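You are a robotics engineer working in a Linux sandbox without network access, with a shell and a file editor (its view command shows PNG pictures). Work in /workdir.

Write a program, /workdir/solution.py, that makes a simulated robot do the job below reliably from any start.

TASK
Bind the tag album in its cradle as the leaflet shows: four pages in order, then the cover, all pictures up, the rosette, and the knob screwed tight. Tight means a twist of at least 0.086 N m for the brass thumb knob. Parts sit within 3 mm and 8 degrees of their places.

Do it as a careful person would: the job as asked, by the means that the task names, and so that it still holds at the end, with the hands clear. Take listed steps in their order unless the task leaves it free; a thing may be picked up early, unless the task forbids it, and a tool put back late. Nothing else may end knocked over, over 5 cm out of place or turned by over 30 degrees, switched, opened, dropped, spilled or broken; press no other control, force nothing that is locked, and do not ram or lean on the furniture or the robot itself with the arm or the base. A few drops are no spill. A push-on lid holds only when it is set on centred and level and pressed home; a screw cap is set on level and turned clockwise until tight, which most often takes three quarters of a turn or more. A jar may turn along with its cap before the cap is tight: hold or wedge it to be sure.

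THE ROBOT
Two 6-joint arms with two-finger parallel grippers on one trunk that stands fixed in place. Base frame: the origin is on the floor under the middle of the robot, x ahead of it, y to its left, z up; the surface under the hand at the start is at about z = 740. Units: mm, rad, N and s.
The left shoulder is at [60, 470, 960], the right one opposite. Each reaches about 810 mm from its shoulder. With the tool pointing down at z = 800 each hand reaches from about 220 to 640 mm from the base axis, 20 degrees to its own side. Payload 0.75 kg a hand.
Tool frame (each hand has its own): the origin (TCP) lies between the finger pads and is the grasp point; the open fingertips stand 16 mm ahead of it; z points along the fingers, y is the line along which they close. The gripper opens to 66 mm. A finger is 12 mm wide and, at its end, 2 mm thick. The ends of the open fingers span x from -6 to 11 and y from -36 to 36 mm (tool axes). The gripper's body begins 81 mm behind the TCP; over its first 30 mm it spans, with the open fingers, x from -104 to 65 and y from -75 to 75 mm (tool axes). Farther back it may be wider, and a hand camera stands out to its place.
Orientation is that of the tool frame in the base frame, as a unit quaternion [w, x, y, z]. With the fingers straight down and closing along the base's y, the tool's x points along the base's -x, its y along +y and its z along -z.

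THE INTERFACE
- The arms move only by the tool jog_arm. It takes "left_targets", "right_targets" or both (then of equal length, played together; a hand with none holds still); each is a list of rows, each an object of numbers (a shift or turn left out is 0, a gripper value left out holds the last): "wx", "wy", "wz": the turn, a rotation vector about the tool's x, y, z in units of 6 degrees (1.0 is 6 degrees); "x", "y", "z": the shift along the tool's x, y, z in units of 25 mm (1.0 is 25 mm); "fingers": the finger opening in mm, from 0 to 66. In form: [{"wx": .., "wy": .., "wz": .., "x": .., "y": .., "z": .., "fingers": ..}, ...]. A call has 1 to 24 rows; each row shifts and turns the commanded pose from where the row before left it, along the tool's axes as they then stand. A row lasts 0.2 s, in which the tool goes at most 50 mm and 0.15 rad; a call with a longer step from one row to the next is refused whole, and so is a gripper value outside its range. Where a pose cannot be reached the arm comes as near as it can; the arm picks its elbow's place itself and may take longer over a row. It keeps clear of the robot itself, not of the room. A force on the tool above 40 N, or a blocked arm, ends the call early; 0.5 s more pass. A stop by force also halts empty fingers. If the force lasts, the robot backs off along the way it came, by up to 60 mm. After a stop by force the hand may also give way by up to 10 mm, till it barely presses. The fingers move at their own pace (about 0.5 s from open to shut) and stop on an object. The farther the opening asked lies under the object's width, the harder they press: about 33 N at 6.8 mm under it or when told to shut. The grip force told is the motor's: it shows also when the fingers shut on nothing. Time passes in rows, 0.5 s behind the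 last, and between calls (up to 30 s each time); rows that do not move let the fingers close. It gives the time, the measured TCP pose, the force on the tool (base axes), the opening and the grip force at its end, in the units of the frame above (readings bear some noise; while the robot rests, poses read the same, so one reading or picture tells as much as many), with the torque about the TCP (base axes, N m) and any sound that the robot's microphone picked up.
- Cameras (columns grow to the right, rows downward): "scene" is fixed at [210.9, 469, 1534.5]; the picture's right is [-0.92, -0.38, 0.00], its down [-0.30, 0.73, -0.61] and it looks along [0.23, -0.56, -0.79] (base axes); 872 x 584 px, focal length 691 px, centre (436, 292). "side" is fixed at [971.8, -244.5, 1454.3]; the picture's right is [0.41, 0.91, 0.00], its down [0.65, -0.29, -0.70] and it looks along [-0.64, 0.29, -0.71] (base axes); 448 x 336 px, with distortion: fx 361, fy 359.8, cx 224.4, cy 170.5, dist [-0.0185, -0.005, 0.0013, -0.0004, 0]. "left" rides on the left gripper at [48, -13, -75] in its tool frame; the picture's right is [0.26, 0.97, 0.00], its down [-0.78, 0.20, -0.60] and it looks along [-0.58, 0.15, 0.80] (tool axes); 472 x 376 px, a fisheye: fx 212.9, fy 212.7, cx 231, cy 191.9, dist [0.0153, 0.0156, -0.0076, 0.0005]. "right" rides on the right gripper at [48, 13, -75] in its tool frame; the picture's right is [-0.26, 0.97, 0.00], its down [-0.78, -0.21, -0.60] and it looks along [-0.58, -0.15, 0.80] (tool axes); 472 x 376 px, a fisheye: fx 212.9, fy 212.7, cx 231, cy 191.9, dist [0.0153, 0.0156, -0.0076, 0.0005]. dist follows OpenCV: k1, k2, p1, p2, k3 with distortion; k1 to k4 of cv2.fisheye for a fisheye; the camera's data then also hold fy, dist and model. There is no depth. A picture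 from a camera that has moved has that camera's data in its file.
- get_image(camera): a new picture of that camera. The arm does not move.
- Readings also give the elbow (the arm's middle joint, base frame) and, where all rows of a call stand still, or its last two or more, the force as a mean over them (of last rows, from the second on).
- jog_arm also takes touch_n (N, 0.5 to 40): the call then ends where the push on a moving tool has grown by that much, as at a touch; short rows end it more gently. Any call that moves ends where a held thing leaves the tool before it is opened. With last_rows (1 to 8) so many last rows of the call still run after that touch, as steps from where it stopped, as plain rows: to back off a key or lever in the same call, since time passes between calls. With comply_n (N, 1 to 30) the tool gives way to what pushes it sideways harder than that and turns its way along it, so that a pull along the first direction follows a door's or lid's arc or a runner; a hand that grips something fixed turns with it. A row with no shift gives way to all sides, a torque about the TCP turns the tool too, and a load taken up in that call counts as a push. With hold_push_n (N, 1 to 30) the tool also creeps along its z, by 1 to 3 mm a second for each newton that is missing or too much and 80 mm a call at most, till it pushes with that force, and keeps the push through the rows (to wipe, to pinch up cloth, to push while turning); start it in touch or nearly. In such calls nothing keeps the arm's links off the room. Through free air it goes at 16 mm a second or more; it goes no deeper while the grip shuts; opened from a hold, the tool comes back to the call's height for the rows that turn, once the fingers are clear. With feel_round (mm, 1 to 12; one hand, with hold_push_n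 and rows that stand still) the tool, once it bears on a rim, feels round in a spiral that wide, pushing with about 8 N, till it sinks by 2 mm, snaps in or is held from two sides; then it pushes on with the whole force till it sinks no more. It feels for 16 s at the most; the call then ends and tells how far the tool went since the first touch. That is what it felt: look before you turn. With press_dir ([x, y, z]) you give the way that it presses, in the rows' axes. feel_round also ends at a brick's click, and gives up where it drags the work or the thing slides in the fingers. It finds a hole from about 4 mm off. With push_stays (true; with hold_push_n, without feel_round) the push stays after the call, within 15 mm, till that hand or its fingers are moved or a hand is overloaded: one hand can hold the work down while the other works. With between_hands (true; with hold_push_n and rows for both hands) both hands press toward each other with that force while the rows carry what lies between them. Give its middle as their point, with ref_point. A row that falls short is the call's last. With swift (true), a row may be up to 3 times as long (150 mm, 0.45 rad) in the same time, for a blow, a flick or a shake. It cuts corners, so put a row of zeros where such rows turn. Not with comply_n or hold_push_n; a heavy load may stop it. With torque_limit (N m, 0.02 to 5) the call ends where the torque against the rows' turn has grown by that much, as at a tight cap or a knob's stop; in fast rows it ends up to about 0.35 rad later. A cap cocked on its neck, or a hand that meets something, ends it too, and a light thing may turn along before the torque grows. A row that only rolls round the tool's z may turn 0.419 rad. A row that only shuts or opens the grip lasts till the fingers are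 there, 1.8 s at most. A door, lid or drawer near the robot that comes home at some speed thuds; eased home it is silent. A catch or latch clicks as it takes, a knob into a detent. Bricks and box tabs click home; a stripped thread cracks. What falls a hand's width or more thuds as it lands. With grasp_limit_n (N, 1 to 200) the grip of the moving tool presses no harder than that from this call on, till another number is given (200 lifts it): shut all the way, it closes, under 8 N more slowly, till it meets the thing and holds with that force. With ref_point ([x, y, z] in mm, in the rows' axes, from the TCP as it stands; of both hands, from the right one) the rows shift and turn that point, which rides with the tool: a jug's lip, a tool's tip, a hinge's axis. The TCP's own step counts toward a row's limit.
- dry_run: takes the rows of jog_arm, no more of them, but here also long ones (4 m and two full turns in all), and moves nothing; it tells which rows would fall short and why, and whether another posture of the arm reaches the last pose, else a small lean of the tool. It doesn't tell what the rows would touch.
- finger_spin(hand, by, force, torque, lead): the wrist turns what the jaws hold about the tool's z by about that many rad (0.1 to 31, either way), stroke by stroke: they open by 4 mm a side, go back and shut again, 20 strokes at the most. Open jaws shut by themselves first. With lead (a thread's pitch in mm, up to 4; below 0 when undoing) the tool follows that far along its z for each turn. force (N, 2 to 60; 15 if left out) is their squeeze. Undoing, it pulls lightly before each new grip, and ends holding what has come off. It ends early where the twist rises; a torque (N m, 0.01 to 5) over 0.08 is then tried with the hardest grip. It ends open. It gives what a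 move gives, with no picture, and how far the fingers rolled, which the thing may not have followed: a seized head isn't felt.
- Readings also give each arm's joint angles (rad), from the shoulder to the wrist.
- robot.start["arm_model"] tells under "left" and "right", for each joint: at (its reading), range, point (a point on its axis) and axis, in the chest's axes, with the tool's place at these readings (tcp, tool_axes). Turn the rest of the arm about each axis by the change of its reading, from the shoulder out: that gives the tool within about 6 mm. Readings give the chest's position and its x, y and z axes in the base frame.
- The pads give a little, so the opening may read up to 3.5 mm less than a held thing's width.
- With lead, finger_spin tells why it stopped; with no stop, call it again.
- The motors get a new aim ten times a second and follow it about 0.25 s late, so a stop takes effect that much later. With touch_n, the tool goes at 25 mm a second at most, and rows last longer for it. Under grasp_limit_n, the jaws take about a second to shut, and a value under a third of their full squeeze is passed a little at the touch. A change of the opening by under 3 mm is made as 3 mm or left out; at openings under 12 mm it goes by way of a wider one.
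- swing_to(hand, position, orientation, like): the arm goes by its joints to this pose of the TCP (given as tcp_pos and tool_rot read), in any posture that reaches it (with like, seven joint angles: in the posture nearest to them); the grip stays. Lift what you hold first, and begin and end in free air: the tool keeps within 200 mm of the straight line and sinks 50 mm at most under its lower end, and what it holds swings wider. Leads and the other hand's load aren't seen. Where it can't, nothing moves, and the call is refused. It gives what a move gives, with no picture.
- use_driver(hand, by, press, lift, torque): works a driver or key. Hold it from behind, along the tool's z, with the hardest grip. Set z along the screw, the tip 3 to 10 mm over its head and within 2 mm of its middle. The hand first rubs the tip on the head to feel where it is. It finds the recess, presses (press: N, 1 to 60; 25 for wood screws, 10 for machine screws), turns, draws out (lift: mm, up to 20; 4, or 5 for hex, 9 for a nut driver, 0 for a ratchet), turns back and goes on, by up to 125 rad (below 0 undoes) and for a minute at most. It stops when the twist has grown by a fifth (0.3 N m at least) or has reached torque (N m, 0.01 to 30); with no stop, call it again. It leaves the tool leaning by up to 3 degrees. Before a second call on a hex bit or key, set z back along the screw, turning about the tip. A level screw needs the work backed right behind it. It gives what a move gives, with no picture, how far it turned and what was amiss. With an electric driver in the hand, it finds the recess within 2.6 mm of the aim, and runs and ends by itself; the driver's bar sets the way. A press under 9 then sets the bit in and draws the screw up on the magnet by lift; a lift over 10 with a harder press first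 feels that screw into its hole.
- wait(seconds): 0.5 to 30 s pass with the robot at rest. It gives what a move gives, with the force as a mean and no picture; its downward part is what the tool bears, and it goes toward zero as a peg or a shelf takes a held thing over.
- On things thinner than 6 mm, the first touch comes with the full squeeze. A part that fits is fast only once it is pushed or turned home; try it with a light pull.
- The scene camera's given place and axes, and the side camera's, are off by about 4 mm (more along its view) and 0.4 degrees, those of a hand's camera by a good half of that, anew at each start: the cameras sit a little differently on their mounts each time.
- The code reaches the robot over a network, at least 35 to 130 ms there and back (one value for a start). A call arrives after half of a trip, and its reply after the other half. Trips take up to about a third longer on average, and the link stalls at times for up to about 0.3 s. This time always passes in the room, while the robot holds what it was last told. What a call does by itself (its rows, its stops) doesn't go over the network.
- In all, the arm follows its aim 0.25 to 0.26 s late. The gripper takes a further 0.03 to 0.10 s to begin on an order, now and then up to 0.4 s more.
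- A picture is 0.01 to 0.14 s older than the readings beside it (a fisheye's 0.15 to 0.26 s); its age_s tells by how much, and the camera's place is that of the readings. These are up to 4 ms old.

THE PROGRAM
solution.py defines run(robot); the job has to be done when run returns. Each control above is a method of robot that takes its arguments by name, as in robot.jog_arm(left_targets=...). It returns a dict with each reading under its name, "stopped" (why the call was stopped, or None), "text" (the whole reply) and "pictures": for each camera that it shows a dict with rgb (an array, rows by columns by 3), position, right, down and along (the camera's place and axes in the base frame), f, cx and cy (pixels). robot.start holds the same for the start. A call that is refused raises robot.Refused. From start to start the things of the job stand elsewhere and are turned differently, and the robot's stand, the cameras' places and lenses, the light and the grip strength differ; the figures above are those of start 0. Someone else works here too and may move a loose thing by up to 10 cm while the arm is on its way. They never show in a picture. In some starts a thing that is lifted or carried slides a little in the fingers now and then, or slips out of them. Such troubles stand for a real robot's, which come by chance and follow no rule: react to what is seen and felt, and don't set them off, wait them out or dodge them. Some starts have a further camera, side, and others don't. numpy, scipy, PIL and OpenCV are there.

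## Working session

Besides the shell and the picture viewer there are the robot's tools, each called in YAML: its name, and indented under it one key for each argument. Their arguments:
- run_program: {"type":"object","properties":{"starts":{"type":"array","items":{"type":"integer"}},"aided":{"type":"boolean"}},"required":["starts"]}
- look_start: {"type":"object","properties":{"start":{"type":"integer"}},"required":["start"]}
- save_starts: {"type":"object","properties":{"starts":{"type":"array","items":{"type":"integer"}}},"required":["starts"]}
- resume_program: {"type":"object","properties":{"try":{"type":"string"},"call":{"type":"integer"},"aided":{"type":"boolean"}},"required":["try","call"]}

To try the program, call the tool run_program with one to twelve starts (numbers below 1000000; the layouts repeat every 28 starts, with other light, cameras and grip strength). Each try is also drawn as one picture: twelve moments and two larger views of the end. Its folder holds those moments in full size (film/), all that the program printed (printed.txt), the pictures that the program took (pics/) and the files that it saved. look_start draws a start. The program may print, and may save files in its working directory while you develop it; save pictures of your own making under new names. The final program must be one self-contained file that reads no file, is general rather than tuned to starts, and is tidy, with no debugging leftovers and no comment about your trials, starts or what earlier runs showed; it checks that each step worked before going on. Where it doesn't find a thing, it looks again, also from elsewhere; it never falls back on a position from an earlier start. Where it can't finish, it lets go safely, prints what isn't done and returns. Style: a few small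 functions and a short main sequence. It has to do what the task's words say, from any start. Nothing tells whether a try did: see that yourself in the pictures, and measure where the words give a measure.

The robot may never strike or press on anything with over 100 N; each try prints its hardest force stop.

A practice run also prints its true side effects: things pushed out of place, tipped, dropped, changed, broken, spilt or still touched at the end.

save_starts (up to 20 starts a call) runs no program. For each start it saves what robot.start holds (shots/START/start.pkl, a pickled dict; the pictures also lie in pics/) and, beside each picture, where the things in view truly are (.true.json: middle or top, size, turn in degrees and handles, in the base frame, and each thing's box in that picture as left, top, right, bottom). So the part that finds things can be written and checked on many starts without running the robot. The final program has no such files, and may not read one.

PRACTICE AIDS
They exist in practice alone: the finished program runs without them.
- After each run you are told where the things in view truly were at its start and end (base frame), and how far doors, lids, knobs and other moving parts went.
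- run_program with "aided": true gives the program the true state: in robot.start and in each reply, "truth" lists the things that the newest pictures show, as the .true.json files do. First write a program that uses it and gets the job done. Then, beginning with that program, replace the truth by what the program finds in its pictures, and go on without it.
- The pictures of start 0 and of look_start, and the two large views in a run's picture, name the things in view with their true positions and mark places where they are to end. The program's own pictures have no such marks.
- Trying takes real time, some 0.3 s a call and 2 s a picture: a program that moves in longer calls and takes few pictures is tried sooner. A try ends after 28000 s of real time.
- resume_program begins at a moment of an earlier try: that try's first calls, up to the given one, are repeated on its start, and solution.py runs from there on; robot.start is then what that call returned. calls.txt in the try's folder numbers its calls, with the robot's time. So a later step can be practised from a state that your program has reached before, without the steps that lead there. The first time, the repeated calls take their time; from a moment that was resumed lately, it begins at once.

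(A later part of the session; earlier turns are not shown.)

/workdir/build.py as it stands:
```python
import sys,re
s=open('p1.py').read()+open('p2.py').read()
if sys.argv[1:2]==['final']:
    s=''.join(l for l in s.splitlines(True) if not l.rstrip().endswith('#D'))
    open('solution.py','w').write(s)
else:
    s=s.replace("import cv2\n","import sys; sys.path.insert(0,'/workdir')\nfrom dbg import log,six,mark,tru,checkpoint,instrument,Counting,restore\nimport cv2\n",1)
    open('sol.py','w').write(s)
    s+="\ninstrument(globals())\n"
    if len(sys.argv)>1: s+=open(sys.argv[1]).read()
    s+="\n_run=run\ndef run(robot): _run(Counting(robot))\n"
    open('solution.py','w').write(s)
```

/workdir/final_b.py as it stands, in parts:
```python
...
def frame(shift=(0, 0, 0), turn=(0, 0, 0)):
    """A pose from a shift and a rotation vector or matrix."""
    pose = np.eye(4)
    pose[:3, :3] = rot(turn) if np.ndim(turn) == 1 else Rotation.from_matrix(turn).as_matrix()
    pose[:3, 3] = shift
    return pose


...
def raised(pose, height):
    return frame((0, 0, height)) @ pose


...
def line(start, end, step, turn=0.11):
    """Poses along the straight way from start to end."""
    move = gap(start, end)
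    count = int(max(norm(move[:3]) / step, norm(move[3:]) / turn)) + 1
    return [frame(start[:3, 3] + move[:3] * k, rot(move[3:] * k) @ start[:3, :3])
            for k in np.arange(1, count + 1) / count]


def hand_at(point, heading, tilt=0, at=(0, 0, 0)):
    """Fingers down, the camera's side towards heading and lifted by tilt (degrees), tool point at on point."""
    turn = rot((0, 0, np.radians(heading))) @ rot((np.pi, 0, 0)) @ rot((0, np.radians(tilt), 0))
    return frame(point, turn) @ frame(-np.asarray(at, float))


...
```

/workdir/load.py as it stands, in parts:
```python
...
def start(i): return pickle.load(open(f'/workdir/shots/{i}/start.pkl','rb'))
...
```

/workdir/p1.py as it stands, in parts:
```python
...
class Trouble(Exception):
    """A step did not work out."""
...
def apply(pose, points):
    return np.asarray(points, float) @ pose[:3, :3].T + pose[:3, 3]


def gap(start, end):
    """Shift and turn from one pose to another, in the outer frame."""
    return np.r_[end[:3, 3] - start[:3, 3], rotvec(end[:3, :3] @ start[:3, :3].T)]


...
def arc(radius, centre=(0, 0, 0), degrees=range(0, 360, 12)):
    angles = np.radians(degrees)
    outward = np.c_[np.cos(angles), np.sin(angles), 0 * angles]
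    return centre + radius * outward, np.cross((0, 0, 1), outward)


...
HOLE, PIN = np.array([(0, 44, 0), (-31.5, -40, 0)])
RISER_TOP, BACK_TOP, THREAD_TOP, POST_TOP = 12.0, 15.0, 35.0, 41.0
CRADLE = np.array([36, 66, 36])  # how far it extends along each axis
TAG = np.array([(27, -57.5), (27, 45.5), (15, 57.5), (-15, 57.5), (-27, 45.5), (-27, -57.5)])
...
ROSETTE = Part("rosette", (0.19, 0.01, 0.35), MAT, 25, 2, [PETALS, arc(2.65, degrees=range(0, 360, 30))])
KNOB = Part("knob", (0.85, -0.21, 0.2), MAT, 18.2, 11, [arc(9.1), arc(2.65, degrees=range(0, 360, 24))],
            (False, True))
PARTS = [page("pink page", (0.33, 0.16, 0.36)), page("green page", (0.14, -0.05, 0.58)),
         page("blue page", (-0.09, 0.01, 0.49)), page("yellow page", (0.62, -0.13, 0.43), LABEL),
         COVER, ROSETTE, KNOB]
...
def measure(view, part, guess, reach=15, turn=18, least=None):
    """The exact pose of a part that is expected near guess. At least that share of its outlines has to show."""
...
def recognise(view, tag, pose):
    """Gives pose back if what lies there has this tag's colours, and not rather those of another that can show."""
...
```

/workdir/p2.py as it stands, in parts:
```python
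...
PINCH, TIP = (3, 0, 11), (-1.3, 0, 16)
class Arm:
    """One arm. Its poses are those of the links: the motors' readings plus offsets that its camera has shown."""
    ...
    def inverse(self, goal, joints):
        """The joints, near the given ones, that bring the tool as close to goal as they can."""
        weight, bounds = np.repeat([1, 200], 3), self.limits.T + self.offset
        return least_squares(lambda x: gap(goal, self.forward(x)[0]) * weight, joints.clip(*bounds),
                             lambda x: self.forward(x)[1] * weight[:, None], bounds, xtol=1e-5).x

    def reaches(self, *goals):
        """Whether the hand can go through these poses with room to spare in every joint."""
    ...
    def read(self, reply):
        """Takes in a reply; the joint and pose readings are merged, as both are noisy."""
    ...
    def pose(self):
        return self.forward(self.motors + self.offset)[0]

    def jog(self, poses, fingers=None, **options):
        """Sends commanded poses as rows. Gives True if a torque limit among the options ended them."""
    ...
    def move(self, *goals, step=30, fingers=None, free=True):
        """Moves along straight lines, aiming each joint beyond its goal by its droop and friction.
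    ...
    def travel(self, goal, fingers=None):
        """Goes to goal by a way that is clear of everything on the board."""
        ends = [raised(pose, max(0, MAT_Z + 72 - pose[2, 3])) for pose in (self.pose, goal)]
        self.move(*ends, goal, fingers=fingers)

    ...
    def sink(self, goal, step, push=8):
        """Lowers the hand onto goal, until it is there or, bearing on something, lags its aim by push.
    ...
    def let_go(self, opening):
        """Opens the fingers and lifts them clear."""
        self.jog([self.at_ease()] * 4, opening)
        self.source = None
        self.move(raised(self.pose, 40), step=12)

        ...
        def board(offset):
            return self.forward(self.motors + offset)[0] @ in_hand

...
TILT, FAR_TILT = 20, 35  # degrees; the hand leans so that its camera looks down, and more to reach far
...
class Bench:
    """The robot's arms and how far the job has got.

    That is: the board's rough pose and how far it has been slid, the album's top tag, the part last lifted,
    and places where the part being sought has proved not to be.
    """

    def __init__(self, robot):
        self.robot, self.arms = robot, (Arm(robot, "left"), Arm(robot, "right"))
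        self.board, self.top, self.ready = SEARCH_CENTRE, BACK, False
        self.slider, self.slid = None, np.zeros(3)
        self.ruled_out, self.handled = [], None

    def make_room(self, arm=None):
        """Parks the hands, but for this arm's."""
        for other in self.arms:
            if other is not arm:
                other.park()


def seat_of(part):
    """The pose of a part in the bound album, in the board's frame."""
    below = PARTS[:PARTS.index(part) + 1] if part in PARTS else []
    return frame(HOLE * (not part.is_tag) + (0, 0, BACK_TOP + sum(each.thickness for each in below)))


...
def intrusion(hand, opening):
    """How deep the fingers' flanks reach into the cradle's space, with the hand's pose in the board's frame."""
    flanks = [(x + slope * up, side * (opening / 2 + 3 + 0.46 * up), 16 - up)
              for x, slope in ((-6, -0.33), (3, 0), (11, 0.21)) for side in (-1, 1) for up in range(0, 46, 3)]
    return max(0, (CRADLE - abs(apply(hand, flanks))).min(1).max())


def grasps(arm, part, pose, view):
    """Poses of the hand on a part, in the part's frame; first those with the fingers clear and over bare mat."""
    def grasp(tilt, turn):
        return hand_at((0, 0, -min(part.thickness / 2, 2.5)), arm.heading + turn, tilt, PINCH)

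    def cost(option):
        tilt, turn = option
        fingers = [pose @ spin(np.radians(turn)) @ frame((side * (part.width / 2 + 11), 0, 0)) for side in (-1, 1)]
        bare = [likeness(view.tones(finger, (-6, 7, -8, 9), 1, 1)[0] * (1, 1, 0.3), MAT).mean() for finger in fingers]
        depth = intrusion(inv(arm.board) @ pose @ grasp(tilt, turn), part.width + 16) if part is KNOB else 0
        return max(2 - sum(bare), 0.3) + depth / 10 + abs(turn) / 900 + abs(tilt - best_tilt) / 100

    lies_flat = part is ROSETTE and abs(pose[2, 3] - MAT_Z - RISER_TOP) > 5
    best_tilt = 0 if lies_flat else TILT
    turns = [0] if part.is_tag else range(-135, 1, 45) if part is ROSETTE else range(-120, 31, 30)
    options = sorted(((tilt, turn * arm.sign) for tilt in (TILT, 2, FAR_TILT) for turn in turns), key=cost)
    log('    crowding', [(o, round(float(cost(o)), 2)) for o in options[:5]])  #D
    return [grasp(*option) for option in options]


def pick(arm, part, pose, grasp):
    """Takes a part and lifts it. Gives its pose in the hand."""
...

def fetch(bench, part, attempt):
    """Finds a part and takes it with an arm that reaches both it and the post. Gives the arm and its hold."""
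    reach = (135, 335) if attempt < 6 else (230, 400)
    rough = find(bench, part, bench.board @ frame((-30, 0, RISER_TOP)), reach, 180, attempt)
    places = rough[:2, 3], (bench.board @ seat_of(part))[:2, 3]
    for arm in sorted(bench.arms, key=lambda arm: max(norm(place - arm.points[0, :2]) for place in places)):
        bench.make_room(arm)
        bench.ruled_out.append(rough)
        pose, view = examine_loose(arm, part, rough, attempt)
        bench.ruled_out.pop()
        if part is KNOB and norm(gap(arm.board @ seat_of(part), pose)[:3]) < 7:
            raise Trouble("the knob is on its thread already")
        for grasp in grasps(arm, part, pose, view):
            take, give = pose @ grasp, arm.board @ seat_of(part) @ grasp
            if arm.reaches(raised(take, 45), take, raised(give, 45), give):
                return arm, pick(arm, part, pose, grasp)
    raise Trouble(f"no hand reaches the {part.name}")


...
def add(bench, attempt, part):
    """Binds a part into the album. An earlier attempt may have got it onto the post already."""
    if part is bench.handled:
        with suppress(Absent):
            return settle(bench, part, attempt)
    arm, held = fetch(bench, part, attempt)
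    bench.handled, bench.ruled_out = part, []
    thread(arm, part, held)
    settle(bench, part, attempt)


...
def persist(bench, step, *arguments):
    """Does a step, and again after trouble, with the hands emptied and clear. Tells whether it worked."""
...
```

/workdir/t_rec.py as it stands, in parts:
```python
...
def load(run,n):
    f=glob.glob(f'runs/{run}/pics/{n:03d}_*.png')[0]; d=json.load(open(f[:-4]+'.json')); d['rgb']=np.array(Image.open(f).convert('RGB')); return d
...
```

```bash
cd /workdir; ls runs/036_start71/pics | grep png | head -30 | tr '\n' ' '; ls shots | head -3; cat > t_reach.py <<'E'
import pickle,numpy as np, final_b as S
from dbg import six
class R: pass
r=R(); r.start=pickle.load(open('shots/0/start.pkl','rb'))
np.set_printoptions(precision=2)
for side in ('left','right'):
    a=S.Arm(r,side); print(side, r.start['arm_model'][side]['range'])
    for pos in ((390,65,763),(470,65,763),(390,-20,763),(470,-20,763)):
      for roll in (-28,-14,14,28):
        p=S.frame(pos,np.radians((0,roll,0)))
        out=[]
        for tilt in (-25,-12,2,20,35,50):
            g=p@S.hand_at((0,0,0),a.heading,tilt,S.PINCH)
            ok=a.reaches(S.raised(g,45),g)
            out.append(int(ok))
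        g=p@S.hand_at((0,0,0),a.heading,20,S.PINCH); j=a.motors
        for q in S.line(a.pose,g,100,.5): j=a.inverse(q,j)
        print(pos,roll,out,j)
E
python3 t_reach.py
```

```text
000_left.png 000_right.png 000_scene.png 000_side.png 004_scene.png 007_right.png 011_right.png 015_right.png 018_right.png 029_right.png 033_right.png 036_right.png 042_scene.png 045_left.png 049_left.png 055_right.png 058_right.png 061_scene.png 064_right.png 069_right.png 079_right.png 085_left.png 088_side.png 091_right.png 096_right.png 114_left.png 118_left.png 121_left.png 126_right.png 131_right.png 0
1
10
left [[-3.05433, 3.05433], [-1.81514, 1.22173], [0.0, 0.0], [0.03491, 3.10669], [-3.05433, 3.05433], [-1.8326, 2.19911], [-3.05433, 3.05433]]
(390, 65, 763) -28 [0, 0, 0, 0, 0, 0] [ 0.93  0.61  1.84 -0.7   0.19  3.05]
(390, 65, 763) -14 [1, 1, 1, 1, 0, 0] [0.86 0.63 1.74 0.14 0.36 2.27]
(390, 65, 763) 14 [0, 1, 1, 1, 1, 0] [0.72 0.8  1.39 0.52 0.97 2.03]
(390, 65, 763) 28 [0, 0, 1, 1, 1, 0] [0.66 0.94 1.16 0.6  1.26 2.07]
(470, 65, 763) -28 [0, 1, 1, 0, 0, 0] [ 0.8   0.72  1.62 -0.36  0.23  2.62]
(470, 65, 763) -14 [0, 1, 1, 1, 1, 0] [0.74 0.77 1.45 0.2  0.52 2.11]
(470, 65, 763) 14 [0, 0, 0, 1, 1, 1] [0.62 1.02 0.94 0.46 1.2  2.07]
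(470, 65, 763) 28 [0, 0, 0, 0, 1, 1] [0.58 1.22 0.58 0.56 1.54 2.17]
(390, -20, 763) -28 [0, 0, 0, 0, 0, 0] [ 1.05  0.77  1.51 -0.62  0.37  3.05]
(390, -20, 763) -14 [0, 0, 1, 1, 1, 0] [0.97 0.8  1.38 0.01 0.53 2.49]
(390, -20, 763) 14 [0, 0, 0, 1, 1, 0] [0.83 1.   0.97 0.46 1.11 2.25]
(390, -20, 763) 28 [0, 0, 0, 0, 1, 0] [0.78 1.21 0.61 0.59 1.44 2.32]
(470, -20, 763) -28 [0, 0, 1, 1, 0, 0] [ 0.92  0.9   1.25 -0.34  0.44  2.67]
(470, -20, 763) -14 [0, 0, 0, 1, 1, 0] [0.85 0.96 1.05 0.08 0.71 2.33]
(470, -20, 763) 14 [0, 0, 0, 0, 1, 1] [0.74 1.22 0.52 0.43 1.3  2.27]
(470, -20, 763) 28 [0, 0, 0, 0, 0, 0] [0.69 1.22 0.55 0.58 1.38 2.28]
right [[-3.05433, 3.05433], [-1.81514, 1.22173], [0.0, 0.0], [0.03491, 3.10669], [-3.05433, 3.05433], [-1.8326, 2.19911], [-3.05433, 3.05433]]
(390, 65, 763) -28 [0, 0, 0, 0, 0, 0] [ 1.09  0.88  1.29 -0.53  0.48  2.98]
(390, 65, 763) -14 [0, 0, 0, 1, 1, 0] [ 1.02  0.92  1.14 -0.02  0.66  2.56]
(390, 65, 763) 14 [0, 0, 0, 0, 1, 0] [0.88 1.2  0.57 0.42 1.27 2.39]
(390, 65, 763) 28 [0, 0, 0, 0, 0, 1] [0.83 1.22 0.57 0.6  1.36 2.38]
(470, 65, 763) -28 [0, 0, 0, 1, 0, 0] [ 0.97  1.03  0.98 -0.31  0.58  2.66]
(470, 65, 763) -14 [0, 0, 0, 1, 1, 0] [0.9  1.13 0.71 0.04 0.88 2.41]
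(470, 65, 763) 14 [0, 0, 0, 0, 0, 0] [0.79 1.22 0.52 0.43 1.21 2.32]
(470, 65, 763) 28 [0, 0, 0, 0, 0, 0] [0.75 1.22 0.55 0.59 1.29 2.32]
(390, -20, 763) -28 [0, 0, 0, 0, 0, 0] [ 1.    0.69  1.68 -0.65  0.28  3.05]
(390, -20, 763) -14 [0, 1, 1, 1, 0, 0] [0.93 0.71 1.56 0.06 0.44 2.4 ]
(390, -20, 763) 14 [0, 0, 1, 1, 1, 0] [0.78 0.89 1.19 0.49 1.03 2.14]
(390, -20, 763) 28 [0, 0, 0, 1, 1, 0] [0.73 1.05 0.93 0.6  1.33 2.19]
(470, -20, 763) -28 [0, 1, 1, 1, 0, 0] [ 0.87  0.81  1.44 -0.36  0.33  2.66]
(470, -20, 763) -14 [0, 0, 1, 1, 1, 0] [0.8  0.86 1.26 0.13 0.61 2.24]
(470, -20, 763) 14 [0, 0, 0, 0, 1, 1] [0.69 1.17 0.63 0.44 1.32 2.2 ]
(470, -20, 763) 28 [0, 0, 0, 0, 0, 1] [0.64 1.22 0.56 0.57 1.46 2.23]
```

```bash
cd /workdir; python3 - <<'E'
import json,glob
d=json.load(open(glob.glob('shots/0/**/*scene*.true.json',recursive=True)[0]))
for t in (d if isinstance(d,list) else d.get('things',d)): print({k:t[k] for k in t if k in('name','centre','size','yaw')})
E
grep -n "CRADLE\|intrusion\|grasps(\|recognise(" p1.py p2.py; cat x_inv.py | head -30
```

```text
{'name': 'pink tag page', 'centre': [389.0, -205.0, 759.0], 'size': [115.0, 54.0, 2.0], 'yaw': -90.0}
{'name': 'green tag page', 'centre': [564.0, 175.0, 759.0], 'size': [115.0, 54.0, 2.0], 'yaw': -90.0}
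{'name': 'blue tag page', 'centre': [524.0, -205.0, 759.0], 'size': [115.0, 54.0, 2.0], 'yaw': -90.0}
{'name': 'yellow tag page', 'centre': [364.0, 175.0, 759.0], 'size': [115.0, 54.0, 2.0], 'yaw': -90.0}
{'name': 'album front cover', 'centre': [464.0, 175.0, 759.0], 'size': [115.0, 54.0, 3.0], 'yaw': -90.0}
{'name': 'rosette washer', 'centre': [394.0, -75.0, 759.0], 'size': [25.0, 25.0, 2.0], 'yaw': -90.0}
{'name': 'brass thumb knob', 'centre': [431.0, 32.0, 753.0], 'size': [19.0, 18.0, 11.0], 'yaw': -152.0}
{'name': 'album back cover', 'centre': [494.0, -15.0, 774.0], 'size': [115.0, 54.0, 29.0], 'yaw': -90.0}
{'name': 'album project board', 'centre': [464.0, -15.0, 762.0], 'size': [700.0, 300.0, 44.0], 'yaw': -90.0}
p1.py:96:CRADLE = np.array([36, 66, 36])  # how far it extends along each axis
p1.py:385:def recognise(view, tag, pose):
p2.py:356:        pose = recognise(view, part, measure(view, part, rough, reach, 180, least))
p2.py:372:def intrusion(hand, opening):
p2.py:376:    return max(0, (CRADLE - abs(apply(hand, flanks))).min(1).max())
p2.py:379:def grasps(arm, part, pose, view):
p2.py:388:        depth = intrusion(inv(arm.board) @ pose @ grasp(tilt, turn), part.width + 16) if part is KNOB else 0
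p2.py:461:        pose = recognise(view, tag, measure(view, tag, arm.board @ seat, 6, 6))
p2.py:527:    for option in sorted(options, key=lambda option: intrusion(option, 34)):
p2.py:558:        for grasp in grasps(arm, part, pose, view):
class Done(Exception): pass
_stroke, COUNT = stroke, [0]
def stroke(arm, speed, torque):
    if COUNT[0] % 22 == 0:
        t = [t for c in ('scene', 'left') for t in arm.robot.get_image(camera=c)['truth'] if 'knob' in t['name']]
        log('STROKE', t[0]['centre'], t[0]['tilt'])
        if t[0]['tilt'] < 90: raise Done
    COUNT[0] += 1
    if COUNT[0] % 22 == 1: _stroke(arm, speed, torque)
    return False
def run(robot):
    bench = Bench(robot); prepare(bench, 0); arm = bench.arms[0]
    try:
        rough = find(bench, KNOB, bench.board @ frame((-30, 0, RISER_TOP)), (135, 335), 180, 0)
        if intrusion(inv(bench.board) @ rough @ hand_at((0, 0, -2.5), arm.heading, FAR_TILT, PINCH), 34) < 1:
            bench.make_room(arm); pose, view = examine(arm, KNOB, rough, 0); turn_over(arm, pose); log('FLIPPED')
    except Trouble as t:
        log('TROUBLE', t); put_back(arm)
    globals()['ATTEMPTS'] = 6
    try:
        for part in PARTS:
            log('=====', part.name)
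            if not persist(bench, add, part): log('GAVE UP'); break
    except Done: log('DONE')
    bench.make_room()
```

```bash
cd /workdir; cp p1.py p1_b.py; cp p2.py p2_b.py; python3 - <<'E'
a=open('p1.py').read(); b=open('p2.py').read()
def sub(s,old,new):
    assert s.count(old)==1,(s.count(old),old); return s.replace(old,new)
a=sub(a,'''CRADLE = np.array([36, 66, 36])  # how far it extends along each axis
''','''CRADLE = [((0, 0, 0), (36, 66, 36))]  # spaces to keep out of: blocks, each a middle and half sizes
PEGS = [(PIN, (7, 7, 36)), (PIN * (-1, 1, 1), (7, 7, 36)), (HOLE, (6, 6, POST_TOP))]
''')
a=sub(a,'''def recognise(view, tag, pose):
    """Gives pose back if what lies there has this tag's colours, and not rather those of another that can show."""
    tags = [part for part in PARTS[max(0, PARTS.index(tag) - 1):] if part.is_tag]
''','''def recognise(view, tag, pose, on_album):
    """Gives pose back if what lies there has this tag's colours, and not rather those of another that can lie there."""
    tags = [part for part in PARTS[max(0, PARTS.index(tag) - int(on_album)):] if part.is_tag]
''')
b=sub(b,'''        pose = recognise(view, part, measure(view, part, rough, reach, 180, least))
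''','''        pose = measure(view, part, rough, reach, 180, least)
        recognise(view, part, pose, norm(gap(arm.board, pose)[:2]) < 30)
''')
b=sub(b,"recognise(view, tag, measure(view, tag, arm.board @ seat, 6, 6))","recognise(view, tag, measure(view, tag, arm.board @ seat, 6, 6), True)")
b=sub(b,'''def intrusion(hand, opening):
    """How deep the fingers' flanks reach into the cradle's space, with the hand's pose in the board's frame."""
''','''def intrusion(hand, opening, blocks):
    """How deep the fingers' flanks reach into blocks, with the hand's pose in the board's frame."""
''')
b=sub(b,'''    return max(0, (CRADLE - abs(apply(hand, flanks))).min(1).max())


def grasps(arm, part, pose, view):
    """Poses of the hand on a part, in the part's frame; first those with the fingers clear and over bare mat."""
''','''    return max(0, *((half - abs(apply(hand, flanks) - middle)).min(1).max() for middle, half in blocks))


def tag_grasps(arm, tag, pose):
    """Poses of the hand on a tag, in the tag's frame: at its middle, or nearer its hole if the cradle is in the way."""
    blocks = [*PEGS, ((0, 0, 0), (*TAG.max(0), seat_of(tag)[2, 3] - 11))]
    for tilt in TILT, FAR_TILT, 2:
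        options = [hand_at((0, y, -tag.thickness / 2), arm.heading, tilt, PINCH) for y in (0, 15, 30)]
        log('    blocked', tilt, np.array([intrusion(inv(arm.board) @ pose @ grasp, 62, blocks) for grasp in options]))  #D
        yield from [grasp for grasp in options if intrusion(inv(arm.board) @ pose @ grasp, 62, blocks) < 1][:1]


def disc_grasps(arm, part, pose, view):
    """Poses of the hand on a disc, in the disc's frame; first those with the fingers clear and over bare mat."""
''')
b=sub(b,"        depth = intrusion(inv(arm.board) @ pose @ grasp(tilt, turn), part.width + 16) if part is KNOB else 0\n",
"        depth = intrusion(inv(arm.board) @ pose @ grasp(tilt, turn), part.width + 16, CRADLE) * (part is KNOB)\n")
b=sub(b,"    turns = [0] if part.is_tag else range(-135, 1, 45) if part is ROSETTE else range(-120, 31, 30)\n",
"    turns = range(-135, 1, 45) if part is ROSETTE else range(-120, 31, 30)\n")
b=sub(b,"intrusion(option, 34))","intrusion(option, 34, CRADLE))")
b=sub(b,'''def fetch(bench, part, attempt):
''','''def draw_clear(arm, pose):
    """Draws a tag that lies on or against the cradle away from it, with the tips of the shut fingers on its face."""
    def tips(point):
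        return hand_at(point, arm.heading, TILT, TIP)

    def cost(end):
        blocked = max(intrusion(tips(point), 0, PEGS) for point in np.linspace(start, end, 8))
        return 10 * blocked - norm(end[:2] - end[:2].clip((0, -40), (0, 40)))

    start = apply(inv(arm.board), pose[:3, 3]) - (0, 0, 4)
    end = apply(arm.board, min(arc(40, start)[0], key=cost))
    arm.travel(raised(arm.board @ tips(start), 24), 0)
    arm.sink(arm.board @ tips(start), 3, 5)
    for _ in range(6):
        point = apply(arm.pose, TIP)
        way = (end - point) * (1, 1, 0)
        log('    drawing', apply(inv(arm.board), point), way, arm.reply[arm.side + '_force'])  #D
        if norm(way) < 9:
            break
        arm.move(tips(point + 16 * way / norm(way) - (0, 0, 5)), step=5, free=False)
    arm.let_go(0)


def choose_grasp(arm, part, pose, view):
    """The best grasp with which the arm reaches both the part and its seat, or None."""
    for grasp in tag_grasps(arm, part, pose) if part.is_tag else disc_grasps(arm, part, pose, view):
        take, give = pose @ grasp, arm.board @ seat_of(part) @ grasp
        if arm.reaches(raised(take, 45), take, raised(give, 45), give):
            return grasp
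    return None


def fetch(bench, part, attempt):
''')
b=sub(b,'''        for grasp in grasps(arm, part, pose, view):
            take, give = pose @ grasp, arm.board @ seat_of(part) @ grasp
            if arm.reaches(raised(take, 45), take, raised(give, 45), give):
                return arm, pick(arm, part, pose, grasp)
''','''        grasp = choose_grasp(arm, part, pose, view)
        at_cradle = (abs(apply(inv(arm.board), pose[:3, 3])[:2]) < (80, 125)).all()
        log('  lies', six(pose, arm.board), 'grasp', None if grasp is None else apply(grasp, PINCH), 'grabs', bench.grabs)  #D
        if part.is_tag and at_cradle and (grasp is None or bench.grabs > 1):
            bench.grabs = 1
            draw_clear(arm, pose)
            raise Trouble(f"the {part.name} could not be gripped at the cradle, so it has been drawn aside")
        if grasp is not None:
            bench.grabs += 1
            return arm, pick(arm, part, pose, grasp)
''')
b=sub(b,"    bench.handled, bench.ruled_out = part, []\n","    bench.handled, bench.ruled_out, bench.grabs = part, [], 0\n")
b=sub(b,"        self.ruled_out, self.handled = [], None\n","        self.handled, self.ruled_out, self.grabs = None, [], 0\n")
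b=sub(b,'''    and places where the part being sought has proved not to be.
''','''    places where the part being sought has proved not to be, and how often it has been grabbed at.
''')
open('p1.py','w').write(a); open('p2.py','w').write(b)
E
cat > x_tag.py <<'E'
class Done(Exception): pass
_thread, _fetch, ST = thread, fetch, {}
def thread(arm, part, held):
    now = arm.reply['time_s']
    if ST['drops'] < 3 and now < 235:
        ST['drops'] += 1; rng = ST['rng']
        d = np.array([rng.uniform(-52, 35), rng.uniform(-75, 75), 0])
        goal = arm.board @ frame(HOLE + d + (0, 0, POST_TOP + 26)) @ frame(-part.mouth) @ inv(held)
        arm.travel(goal)
        arm.jog([arm.command] * 5, 66); arm.source = None
        log('DROPPED', d, now); tru(arm.robot, part.name)
        if rng.uniform() < 0.35: ST['force'] = True
        raise Trouble('dropped on purpose')
    _thread(arm, part, held)
def fetch(bench, part, attempt):
    if max(a.reply['time_s'] for a in bench.arms) > 330: raise Done
    if ST.pop('force', False): bench.grabs = 2; log('FORCED')
    tru(bench.robot, part.name, 'back')
    return _fetch(bench, part, attempt)
def run(robot):
    ST.update(drops=0, rng=np.random.default_rng(int(abs(robot.start['left_tcp_pos'][0] * 1000 + robot.start['right_tcp_pos'][1] * 10))))
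    bench = Bench(robot)
    try: log('RESULT', persist(bench, add, PARTS[0]))
    except Done: log('RESULT timeout')
    bench.make_room()
E
python3 build.py final && awk 'length>120' solution.py; python3 -c "import solution" && cp solution.py final_c.py; python3 - <<'E'
import sys; sys.path.insert(0,'/workdir')
import pickle,numpy as np, final_c as S
class R: pass
r=R(); r.start=pickle.load(open('/workdir/shots/0/start.pkl','rb'))
a=S.Arm(r,'left'); a.board=S.WORK_PLACE
for p in (S.frame((-100,190,12)),S.frame((0,0,17.5)),S.frame((-18,-35,29),(0,.3,-.3)),S.frame((-47,42,15),(0,-.5,0))):
    print([S.apply(g,S.PINCH).round().tolist() for g in S.tag_grasps(a,S.PARTS[0],a.board@p)], S.choose_grasp(a,S.PARTS[0],a.board@p,None) is not None)
a.travel=a.sink=a.move=a.let_go=lambda *x,**k: print(np.round(S.apply(np.linalg.inv(a.board)@x[0],S.TIP)) if np.ndim(x[0]) else x)
S.draw_clear(a,a.board@S.frame((-47,42,15),(0,-.5,0)))
E
python3 build.py x_tag.py; python3 -c "import solution"
```

```text
[[0.0, 0.0, -1.0], [0.0, 0.0, -1.0], [0.0, 0.0, -1.0]] True
[[0.0, 0.0, -1.0], [0.0, 0.0, -1.0], [0.0, 0.0, -1.0]] True
[[0.0, 30.0, -1.0], [0.0, 30.0, -1.0], [0.0, 0.0, -1.0]] True
[[0.0, 0.0, -1.0], [0.0, 0.0, -1.0], [0.0, 0.0, -1.0]] False
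[-47.  42.  35.]
[-47.  42.  11.]
[-148.   84.  306.]
[-148.   84.  306.]
[-148.   84.  306.]
[-148.   84.  306.]
[-148.   84.  306.]
[-148.   84.  306.]
(0,)
```

run_program:
  starts: [0,1,2,3,4,5,6,7,8,9,10,11]
  aided: true

```text
start 0: the program ran to its end; ended at 250 s after 187 calls; force stops 0; side effects: none; picture: runs/037_start0/film.png
truly, at the start (base frame, mm): pink tag page middle [389.0, -205.0, 759.0], turned -90.0 degrees; green tag page middle [564.0, 175.0, 759.0], turned -90.0 degrees; blue tag page middle [524.0, -205.0, 759.0], turned -90.0 degrees; yellow tag page middle [364.0, 175.0, 759.0], turned -90.0 degrees; album front cover middle [464.0, 175.0, 759.0], turned -90.0 degrees; rosette washer middle [394.0, -75.0, 759.0], turned -90.0 degrees; brass thumb knob middle [431.0, 32.0, 753.0], turned -152.0 degrees; album back cover middle [494.0, -15.0, 774.0], turned -90.0 degrees; album project board middle [464.0, -15.0, 762.0], turned -90.0 degrees
truly, at the end (base frame, mm): pink tag page middle [431.0, 17.0, 764.0], turned -92.0 degrees; green tag page middle [508.0, 204.0, 759.0], turned -92.0 degrees; blue tag page middle [455.0, -174.0, 759.0], turned -92.0 degrees; yellow tag page middle [308.0, 211.0, 759.0], turned -92.0 degrees; album front cover middle [408.0, 208.0, 759.0], turned -92.0 degrees; rosette washer middle [313.0, -43.0, 754.0], turned -93.0 degrees; brass thumb knob middle [368.0, 66.0, 753.0], turned -152.0 degrees
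Trouble: dropped on purpose
Trouble: dropped on purpose
Trouble: dropped on purpose

start 1: the program ran to its end; ended at 300 s after 214 calls; force stops 0; side effects: none; picture: runs/037_start1/film.png
truly, at the start (base frame, mm): pink tag page middle [389.0, -305.0, 759.0], turned -90.0 degrees; green tag page middle [564.0, 75.0, 759.0], turned -90.0 degrees; blue tag page middle [524.0, -305.0, 759.0], turned -90.0 degrees; yellow tag page middle [364.0, 75.0, 759.0], turned -90.0 degrees; album front cover middle [464.0, 75.0, 759.0], turned -90.0 degrees; rosette washer middle [394.0, -175.0, 759.0], turned -90.0 degrees; brass thumb knob middle [367.0, -71.0, 753.0], turned -21.0 degrees; album back cover middle [494.0, -115.0, 774.0], turned -90.0 degrees; album project board middle [464.0, -115.0, 762.0], turned -90.0 degrees
truly, at the end (base frame, mm): pink tag page middle [439.0, 17.0, 764.0], turned -91.0 degrees; green tag page middle [514.0, 205.0, 759.0], turned -92.0 degrees; blue tag page middle [467.0, -174.0, 759.0], turned -90.0 degrees; yellow tag page middle [314.0, 209.0, 759.0], turned -91.0 degrees; album front cover middle [414.0, 207.0, 759.0], turned -91.0 degrees; rosette washer middle [339.0, -42.0, 759.0], turned -91.0 degrees; brass thumb knob middle [314.0, 63.0, 753.0], turned -22.0 degrees
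Trouble: dropped on purpose
Trouble: dropped on purpose
Trouble: the pink page could not be gripped at the cradle, so it has been drawn aside

start 2: the program ran to its end; ended at 357 s after 260 calls; force stops 0; side effects: none; picture: runs/037_start2/film.png
truly, at the start (base frame, mm): pink tag page middle [389.0, -255.0, 759.0], turned -90.0 degrees; green tag page middle [564.0, 125.0, 759.0], turned -90.0 degrees; blue tag page middle [524.0, -255.0, 759.0], turned -90.0 degrees; yellow tag page middle [364.0, 125.0, 759.0], turned -90.0 degrees; album front cover middle [464.0, 125.0, 759.0], turned -90.0 degrees; rosette washer middle [394.0, -125.0, 759.0], turned -90.0 degrees; brass thumb knob middle [432.0, -113.0, 753.0], turned 163.0 degrees; album back cover middle [494.0, -65.0, 774.0], turned -90.0 degrees; album project board middle [464.0, -65.0, 762.0], turned -90.0 degrees
truly, at the end (base frame, mm): pink tag page middle [436.0, 25.0, 778.0], turned -87.0 degrees; green tag page middle [508.0, 210.0, 759.0], turned -91.0 degrees; blue tag page middle [463.0, -169.0, 759.0], turned -92.0 degrees; yellow tag page middle [307.0, 213.0, 759.0], turned -91.0 degrees; album front cover middle [407.0, 212.0, 759.0], turned -91.0 degrees; rosette washer middle [334.0, -38.0, 759.0], turned -91.0 degrees; brass thumb knob middle [372.0, -26.0, 753.0], turned 162.0 degrees; album back cover middle [409.0, -69.0, 782.0], turned -78.0 degrees
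Trouble: dropped on purpose
Trouble: dropped on purpose
Trouble: the pink page could not be gripped at the cradle, so it has been drawn aside
Trouble: the pink page could not be gripped at the cradle, so it has been drawn aside
Trouble: the pink page is not on the post

start 3: the program ran to its end; ended at 369 s after 252 calls; force stops 0; side effects: none; picture: runs/037_start3/film.png
truly, at the start (base frame, mm): pink tag page middle [389.0, -205.0, 759.0], turned -90.0 degrees; green tag page middle [564.0, 175.0, 759.0], turned -90.0 degrees; blue tag page middle [524.0, -205.0, 759.0], turned -90.0 degrees; yellow tag page middle [364.0, 175.0, 759.0], turned -90.0 degrees; album front cover middle [464.0, 175.0, 759.0], turned -90.0 degrees; rosette washer middle [394.0, -75.0, 759.0], turned -90.0 degrees; brass thumb knob middle [422.0, 58.0, 753.0], turned -127.0 degrees; album back cover middle [494.0, -15.0, 774.0], turned -90.0 degrees; album project board middle [464.0, -15.0, 762.0], turned -90.0 degrees; album leaflet middle [780.0, -108.0, 873.0], turned -99.0 degrees
truly, at the end (base frame, mm): pink tag page middle [414.0, 83.0, 759.0], turned -119.0 degrees; green tag page middle [516.0, 198.0, 759.0], turned -92.0 degrees; blue tag page middle [466.0, -180.0, 759.0], turned -91.0 degrees; yellow tag page middle [317.0, 204.0, 759.0], turned -92.0 degrees; album front cover middle [416.0, 201.0, 759.0], turned -92.0 degrees; rosette washer middle [339.0, -47.0, 759.0], turned -91.0 degrees; brass thumb knob middle [364.0, 87.0, 753.0], turned -123.0 degrees
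Trouble: dropped on purpose
Trouble: dropped on purpose
Trouble: the pink page could not be gripped at the cradle, so it has been drawn aside
Trouble: the fingers missed the pink page
Trouble: the pink page could not be gripped at the cradle, so it has been drawn aside
Trouble: the fingers missed the pink page
Trouble: the pink page could not be gripped at the cradle, so it has been drawn aside
Trouble: the fingers missed the pink page

start 4: the program ran to its end; ended at 355 s after 242 calls; force stops 0; side effects: none; picture: runs/037_start4/film.png
truly, at the start (base frame, mm): pink tag page middle [439.0, -205.0, 759.0], turned -90.0 degrees; green tag page middle [614.0, 175.0, 759.0], turned -90.0 degrees; blue tag page middle [574.0, -205.0, 759.0], turned -90.0 degrees; yellow tag page middle [414.0, 175.0, 759.0], turned -90.0 degrees; album front cover middle [514.0, 175.0, 759.0], turned -90.0 degrees; rosette washer middle [444.0, -75.0, 759.0], turned -90.0 degrees; brass thumb knob middle [435.0, -17.0, 753.0], turned 78.0 degrees; album back cover middle [544.0, -15.0, 774.0], turned -90.0 degrees; album project board middle [514.0, -15.0, 762.0], turned -90.0 degrees
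truly, at the end (base frame, mm): pink tag page middle [480.0, -4.0, 773.0], turned -141.0 degrees; green tag page middle [527.0, 199.0, 759.0], turned -95.0 degrees; blue tag page middle [456.0, -176.0, 759.0], turned -93.0 degrees; yellow tag page middle [329.0, 215.0, 759.0], turned -95.0 degrees; album front cover middle [427.0, 207.0, 759.0], turned -95.0 degrees; rosette washer middle [338.0, -37.0, 759.0], turned -95.0 degrees; brass thumb knob middle [332.0, 22.0, 753.0], turned 73.0 degrees
Trouble: dropped on purpose
Trouble: the fingers missed the pink page
Trouble: the fingers missed the pink page
Trouble: the pink page could not be gripped at the cradle, so it has been drawn aside
Trouble: the fingers missed the pink page
Trouble: the pink page could not be gripped at the cradle, so it has been drawn aside
Trouble: the pink page could not be gripped at the cradle, so it has been drawn aside

start 5: the program ran to its end; ended at 327 s after 228 calls; force stops 0; side effects: none; picture: runs/037_start5/film.png
truly, at the start (base frame, mm): pink tag page middle [439.0, -305.0, 759.0], turned -90.0 degrees; green tag page middle [614.0, 75.0, 759.0], turned -90.0 degrees; blue tag page middle [574.0, -305.0, 759.0], turned -90.0 degrees; yellow tag page middle [414.0, 75.0, 759.0], turned -90.0 degrees; album front cover middle [514.0, 75.0, 759.0], turned -90.0 degrees; rosette washer middle [444.0, -175.0, 759.0], turned -90.0 degrees; brass thumb knob middle [454.0, -126.0, 753.0], turned 38.0 degrees; album project board middle [514.0, -115.0, 762.0], turned -90.0 degrees; album back cover middle [544.0, -115.0, 774.0], turned -90.0 degrees
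truly, at the end (base frame, mm): pink tag page middle [446.0, 11.0, 764.0], turned -92.0 degrees; green tag page middle [524.0, 198.0, 759.0], turned -93.0 degrees; blue tag page middle [469.0, -180.0, 759.0], turned -92.0 degrees; yellow tag page middle [324.0, 206.0, 759.0], turned -92.0 degrees; album front cover middle [423.0, 202.0, 759.0], turned -92.0 degrees; rosette washer middle [344.0, -45.0, 759.0], turned -92.0 degrees; brass thumb knob middle [356.0, 3.0, 753.0], turned 36.0 degrees
Trouble: dropped on purpose
Trouble: dropped on purpose
Trouble: the pink page could not be gripped at the cradle, so it has been drawn aside
Trouble: the pink page could not be gripped at the cradle, so it has been drawn aside

start 6: the program ran to its end; ended at 339 s after 237 calls; force stops 0; side effects: none; picture: runs/037_start6/film.png
truly, at the start (base frame, mm): pink tag page middle [389.0, -305.0, 759.0], turned -90.0 degrees; green tag page middle [564.0, 75.0, 759.0], turned -90.0 degrees; blue tag page middle [524.0, -305.0, 759.0], turned -90.0 degrees; yellow tag page middle [364.0, 75.0, 759.0], turned -90.0 degrees; album front cover middle [464.0, 75.0, 759.0], turned -90.0 degrees; rosette washer middle [394.0, -175.0, 759.0], turned -90.0 degrees; brass thumb knob middle [424.0, -34.0, 753.0], turned -20.0 degrees; album project board middle [464.0, -115.0, 762.0], turned -90.0 degrees; album back cover middle [494.0, -115.0, 774.0], turned -90.0 degrees
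truly, at the end (base frame, mm): pink tag page middle [440.0, 21.0, 764.0], turned -91.0 degrees; green tag page middle [514.0, 209.0, 759.0], turned -91.0 degrees; blue tag page middle [467.0, -169.0, 759.0], turned -90.0 degrees; yellow tag page middle [314.0, 213.0, 759.0], turned -91.0 degrees; album front cover middle [414.0, 211.0, 759.0], turned -91.0 degrees; rosette washer middle [339.0, -38.0, 759.0], turned -91.0 degrees; brass thumb knob middle [371.0, 103.0, 753.0], turned -21.0 degrees
Trouble: dropped on purpose
Trouble: the fingers missed the pink page
Trouble: dropped on purpose
Trouble: the pink page could not be gripped at the cradle, so it has been drawn aside

start 7: the program ran to its end; ended at 316 s after 220 calls; force stops 0; side effects: none; picture: runs/037_start7/film.png
truly, at the start (base frame, mm): pink tag page middle [339.0, -205.0, 759.0], turned -90.0 degrees; green tag page middle [514.0, 175.0, 759.0], turned -90.0 degrees; blue tag page middle [474.0, -205.0, 759.0], turned -90.0 degrees; yellow tag page middle [314.0, 175.0, 759.0], turned -90.0 degrees; album front cover middle [414.0, 175.0, 759.0], turned -90.0 degrees; rosette washer middle [344.0, -75.0, 759.0], turned -90.0 degrees; brass thumb knob middle [388.0, 68.0, 753.0], turned -96.0 degrees; album back cover middle [444.0, -15.0, 774.0], turned -90.0 degrees; album project board middle [414.0, -15.0, 762.0], turned -90.0 degrees
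truly, at the end (base frame, mm): pink tag page middle [425.0, 17.0, 764.0], turned -90.0 degrees; green tag page middle [497.0, 207.0, 759.0], turned -91.0 degrees; blue tag page middle [454.0, -173.0, 759.0], turned -90.0 degrees; yellow tag page middle [297.0, 208.0, 759.0], turned -90.0 degrees; album front cover middle [397.0, 207.0, 759.0], turned -91.0 degrees; rosette washer middle [325.0, -42.0, 759.0], turned -90.0 degrees; brass thumb knob middle [370.0, 101.0, 753.0], turned -96.0 degrees
Trouble: dropped on purpose
Trouble: the pink page could not be gripped at the cradle, so it has been drawn aside
Trouble: dropped on purpose
Trouble: the pink page could not be gripped at the cradle, so it has been drawn aside

start 8: the program ran to its end; ended at 357 s after 235 calls; force stops 0; side effects: none; picture: runs/037_start8/film.png
truly, at the start (base frame, mm): pink tag page middle [389.0, -255.0, 759.0], turned -90.0 degrees; green tag page middle [564.0, 125.0, 759.0], turned -90.0 degrees; blue tag page middle [524.0, -255.0, 759.0], turned -90.0 degrees; yellow tag page middle [364.0, 125.0, 759.0], turned -90.0 degrees; album front cover middle [464.0, 125.0, 759.0], turned -90.0 degrees; rosette washer middle [394.0, -125.0, 759.0], turned -90.0 degrees; brass thumb knob middle [491.0, 21.0, 753.0], turned -40.0 degrees; album back cover middle [494.0, -65.0, 774.0], turned -90.0 degrees; album project board middle [464.0, -65.0, 762.0], turned -90.0 degrees
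truly, at the end (base frame, mm): pink tag page middle [476.0, 58.0, 761.0], turned -67.0 degrees; green tag page middle [510.0, 199.0, 759.0], turned -92.0 degrees; blue tag page middle [462.0, -179.0, 759.0], turned -91.0 degrees; yellow tag page middle [309.0, 203.0, 759.0], turned -91.0 degrees; album front cover middle [409.0, 201.0, 759.0], turned -91.0 degrees; rosette washer middle [335.0, -48.0, 759.0], turned -91.0 degrees; brass thumb knob middle [434.0, 97.0, 753.0], turned -41.0 degrees
Trouble: dropped on purpose
Trouble: the pink page could not be gripped at the cradle, so it has been drawn aside
Trouble: the fingers missed the pink page
Trouble: the pink page could not be gripped at the cradle, so it has been drawn aside
Trouble: the fingers missed the pink page
Trouble: the pink page could not be gripped at the cradle, so it has been drawn aside
Trouble: the fingers missed the pink page

start 9: the program ran to its end; ended at 306 s after 219 calls; force stops 0; side effects: none; picture: runs/037_start9/film.png
truly, at the start (base frame, mm): pink tag page middle [389.0, -255.0, 759.0], turned -90.0 degrees; green tag page middle [564.0, 125.0, 759.0], turned -90.0 degrees; blue tag page middle [524.0, -255.0, 759.0], turned -90.0 degrees; yellow tag page middle [364.0, 125.0, 759.0], turned -90.0 degrees; album front cover middle [464.0, 125.0, 759.0], turned -90.0 degrees; rosette washer middle [394.0, -125.0, 759.0], turned -90.0 degrees; brass thumb knob middle [419.0, 26.0, 753.0], turned -175.0 degrees; album project board middle [464.0, -65.0, 762.0], turned -90.0 degrees; album back cover middle [494.0, -65.0, 774.0], turned -90.0 degrees; album leaflet middle [770.0, -91.0, 873.0], turned -81.0 degrees
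truly, at the end (base frame, mm): pink tag page middle [445.0, 13.0, 764.0], turned -91.0 degrees; green tag page middle [519.0, 201.0, 759.0], turned -91.0 degrees; blue tag page middle [474.0, -177.0, 759.0], turned -90.0 degrees; yellow tag page middle [319.0, 204.0, 759.0], turned -91.0 degrees; album front cover middle [419.0, 203.0, 759.0], turned -91.0 degrees; rosette washer middle [345.0, -47.0, 759.0], turned -90.0 degrees; brass thumb knob middle [372.0, 105.0, 753.0], turned -176.0 degrees
Trouble: stopped in row 13 (right hand): the held thing left the tool; the commanded pose is now the measured one
Trouble: dropped on purpose
Trouble: dropped on purpose
Trouble: the pink page could not be gripped at the cradle, so it has been drawn aside

start 10: the program ran to its end; ended at 353 s after 249 calls; force stops 0; side effects: none; picture: runs/037_start10/film.png
truly, at the start (base frame, mm): pink tag page middle [339.0, -155.0, 759.0], turned -90.0 degrees; green tag page middle [514.0, 225.0, 759.0], turned -90.0 degrees; blue tag page middle [474.0, -155.0, 759.0], turned -90.0 degrees; yellow tag page middle [314.0, 225.0, 759.0], turned -90.0 degrees; album front cover middle [414.0, 225.0, 759.0], turned -90.0 degrees; rosette washer middle [344.0, -25.0, 759.0], turned -90.0 degrees; brass thumb knob middle [331.0, 20.0, 753.0], turned 150.0 degrees; album back cover middle [444.0, 35.0, 774.0], turned -90.0 degrees; album project board middle [414.0, 35.0, 762.0], turned -90.0 degrees
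truly, at the end (base frame, mm): pink tag page middle [392.0, 67.0, 759.0], turned -101.0 degrees; green tag page middle [514.0, 225.0, 759.0], turned -90.0 degrees; blue tag page middle [474.0, -155.0, 759.0], turned -90.0 degrees; yellow tag page middle [314.0, 225.0, 759.0], turned -90.0 degrees; album front cover middle [414.0, 225.0, 759.0], turned -90.0 degrees; rosette washer middle [344.0, -25.0, 759.0], turned -90.0 degrees; brass thumb knob middle [331.0, 20.0, 753.0], turned 150.0 degrees; album back cover middle [444.0, 35.0, 774.0], turned -90.0 degrees; album project board middle [414.0, 35.0, 762.0], turned -90.0 degrees
Trouble: dropped on purpose
Trouble: the pink page could not be gripped at the cradle, so it has been drawn aside
Trouble: the fingers missed the pink page
Trouble: the pink page could not be gripped at the cradle, so it has been drawn aside
Trouble: the fingers missed the pink page
Trouble: the pink page could not be gripped at the cradle, so it has been drawn aside
Trouble: the fingers missed the pink page
Trouble: the pink page could not be gripped at the cradle, so it has been drawn aside
Trouble: the fingers missed the pink page

start 11: the program ran to its end; ended at 338 s after 233 calls; force stops 0; side effects: none; picture: runs/037_start11/film.png
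truly, at the start (base frame, mm): pink tag page middle [439.0, -155.0, 759.0], turned -90.0 degrees; green tag page middle [614.0, 225.0, 759.0], turned -90.0 degrees; blue tag page middle [574.0, -155.0, 759.0], turned -90.0 degrees; yellow tag page middle [414.0, 225.0, 759.0], turned -90.0 degrees; album front cover middle [514.0, 225.0, 759.0], turned -90.0 degrees; rosette washer middle [444.0, -25.0, 759.0], turned -90.0 degrees; brass thumb knob middle [457.0, 42.0, 753.0], turned -164.0 degrees; album project board middle [514.0, 35.0, 762.0], turned -90.0 degrees; album back cover middle [544.0, 35.0, 774.0], turned -90.0 degrees
truly, at the end (base frame, mm): pink tag page middle [385.0, 22.0, 758.0], turned -101.0 degrees; green tag page middle [531.0, 210.0, 759.0], turned -95.0 degrees; blue tag page middle [464.0, -166.0, 759.0], turned -93.0 degrees; yellow tag page middle [332.0, 224.0, 759.0], turned -95.0 degrees; album front cover middle [431.0, 217.0, 759.0], turned -95.0 degrees; rosette washer middle [344.0, -28.0, 759.0], turned -94.0 degrees; brass thumb knob middle [353.0, 42.0, 753.0], turned -171.0 degrees
Trouble: dropped on purpose
Trouble: the pink page could not be gripped at the cradle, so it has been drawn aside
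Trouble: the fingers missed the pink page
Trouble: the pink page could not be gripped at the cradle, so it has been drawn aside
Trouble: the fingers missed the pink page
Trouble: the pink page could not be gripped at the cradle, so it has been drawn aside
Trouble: the fingers missed the pink page
```

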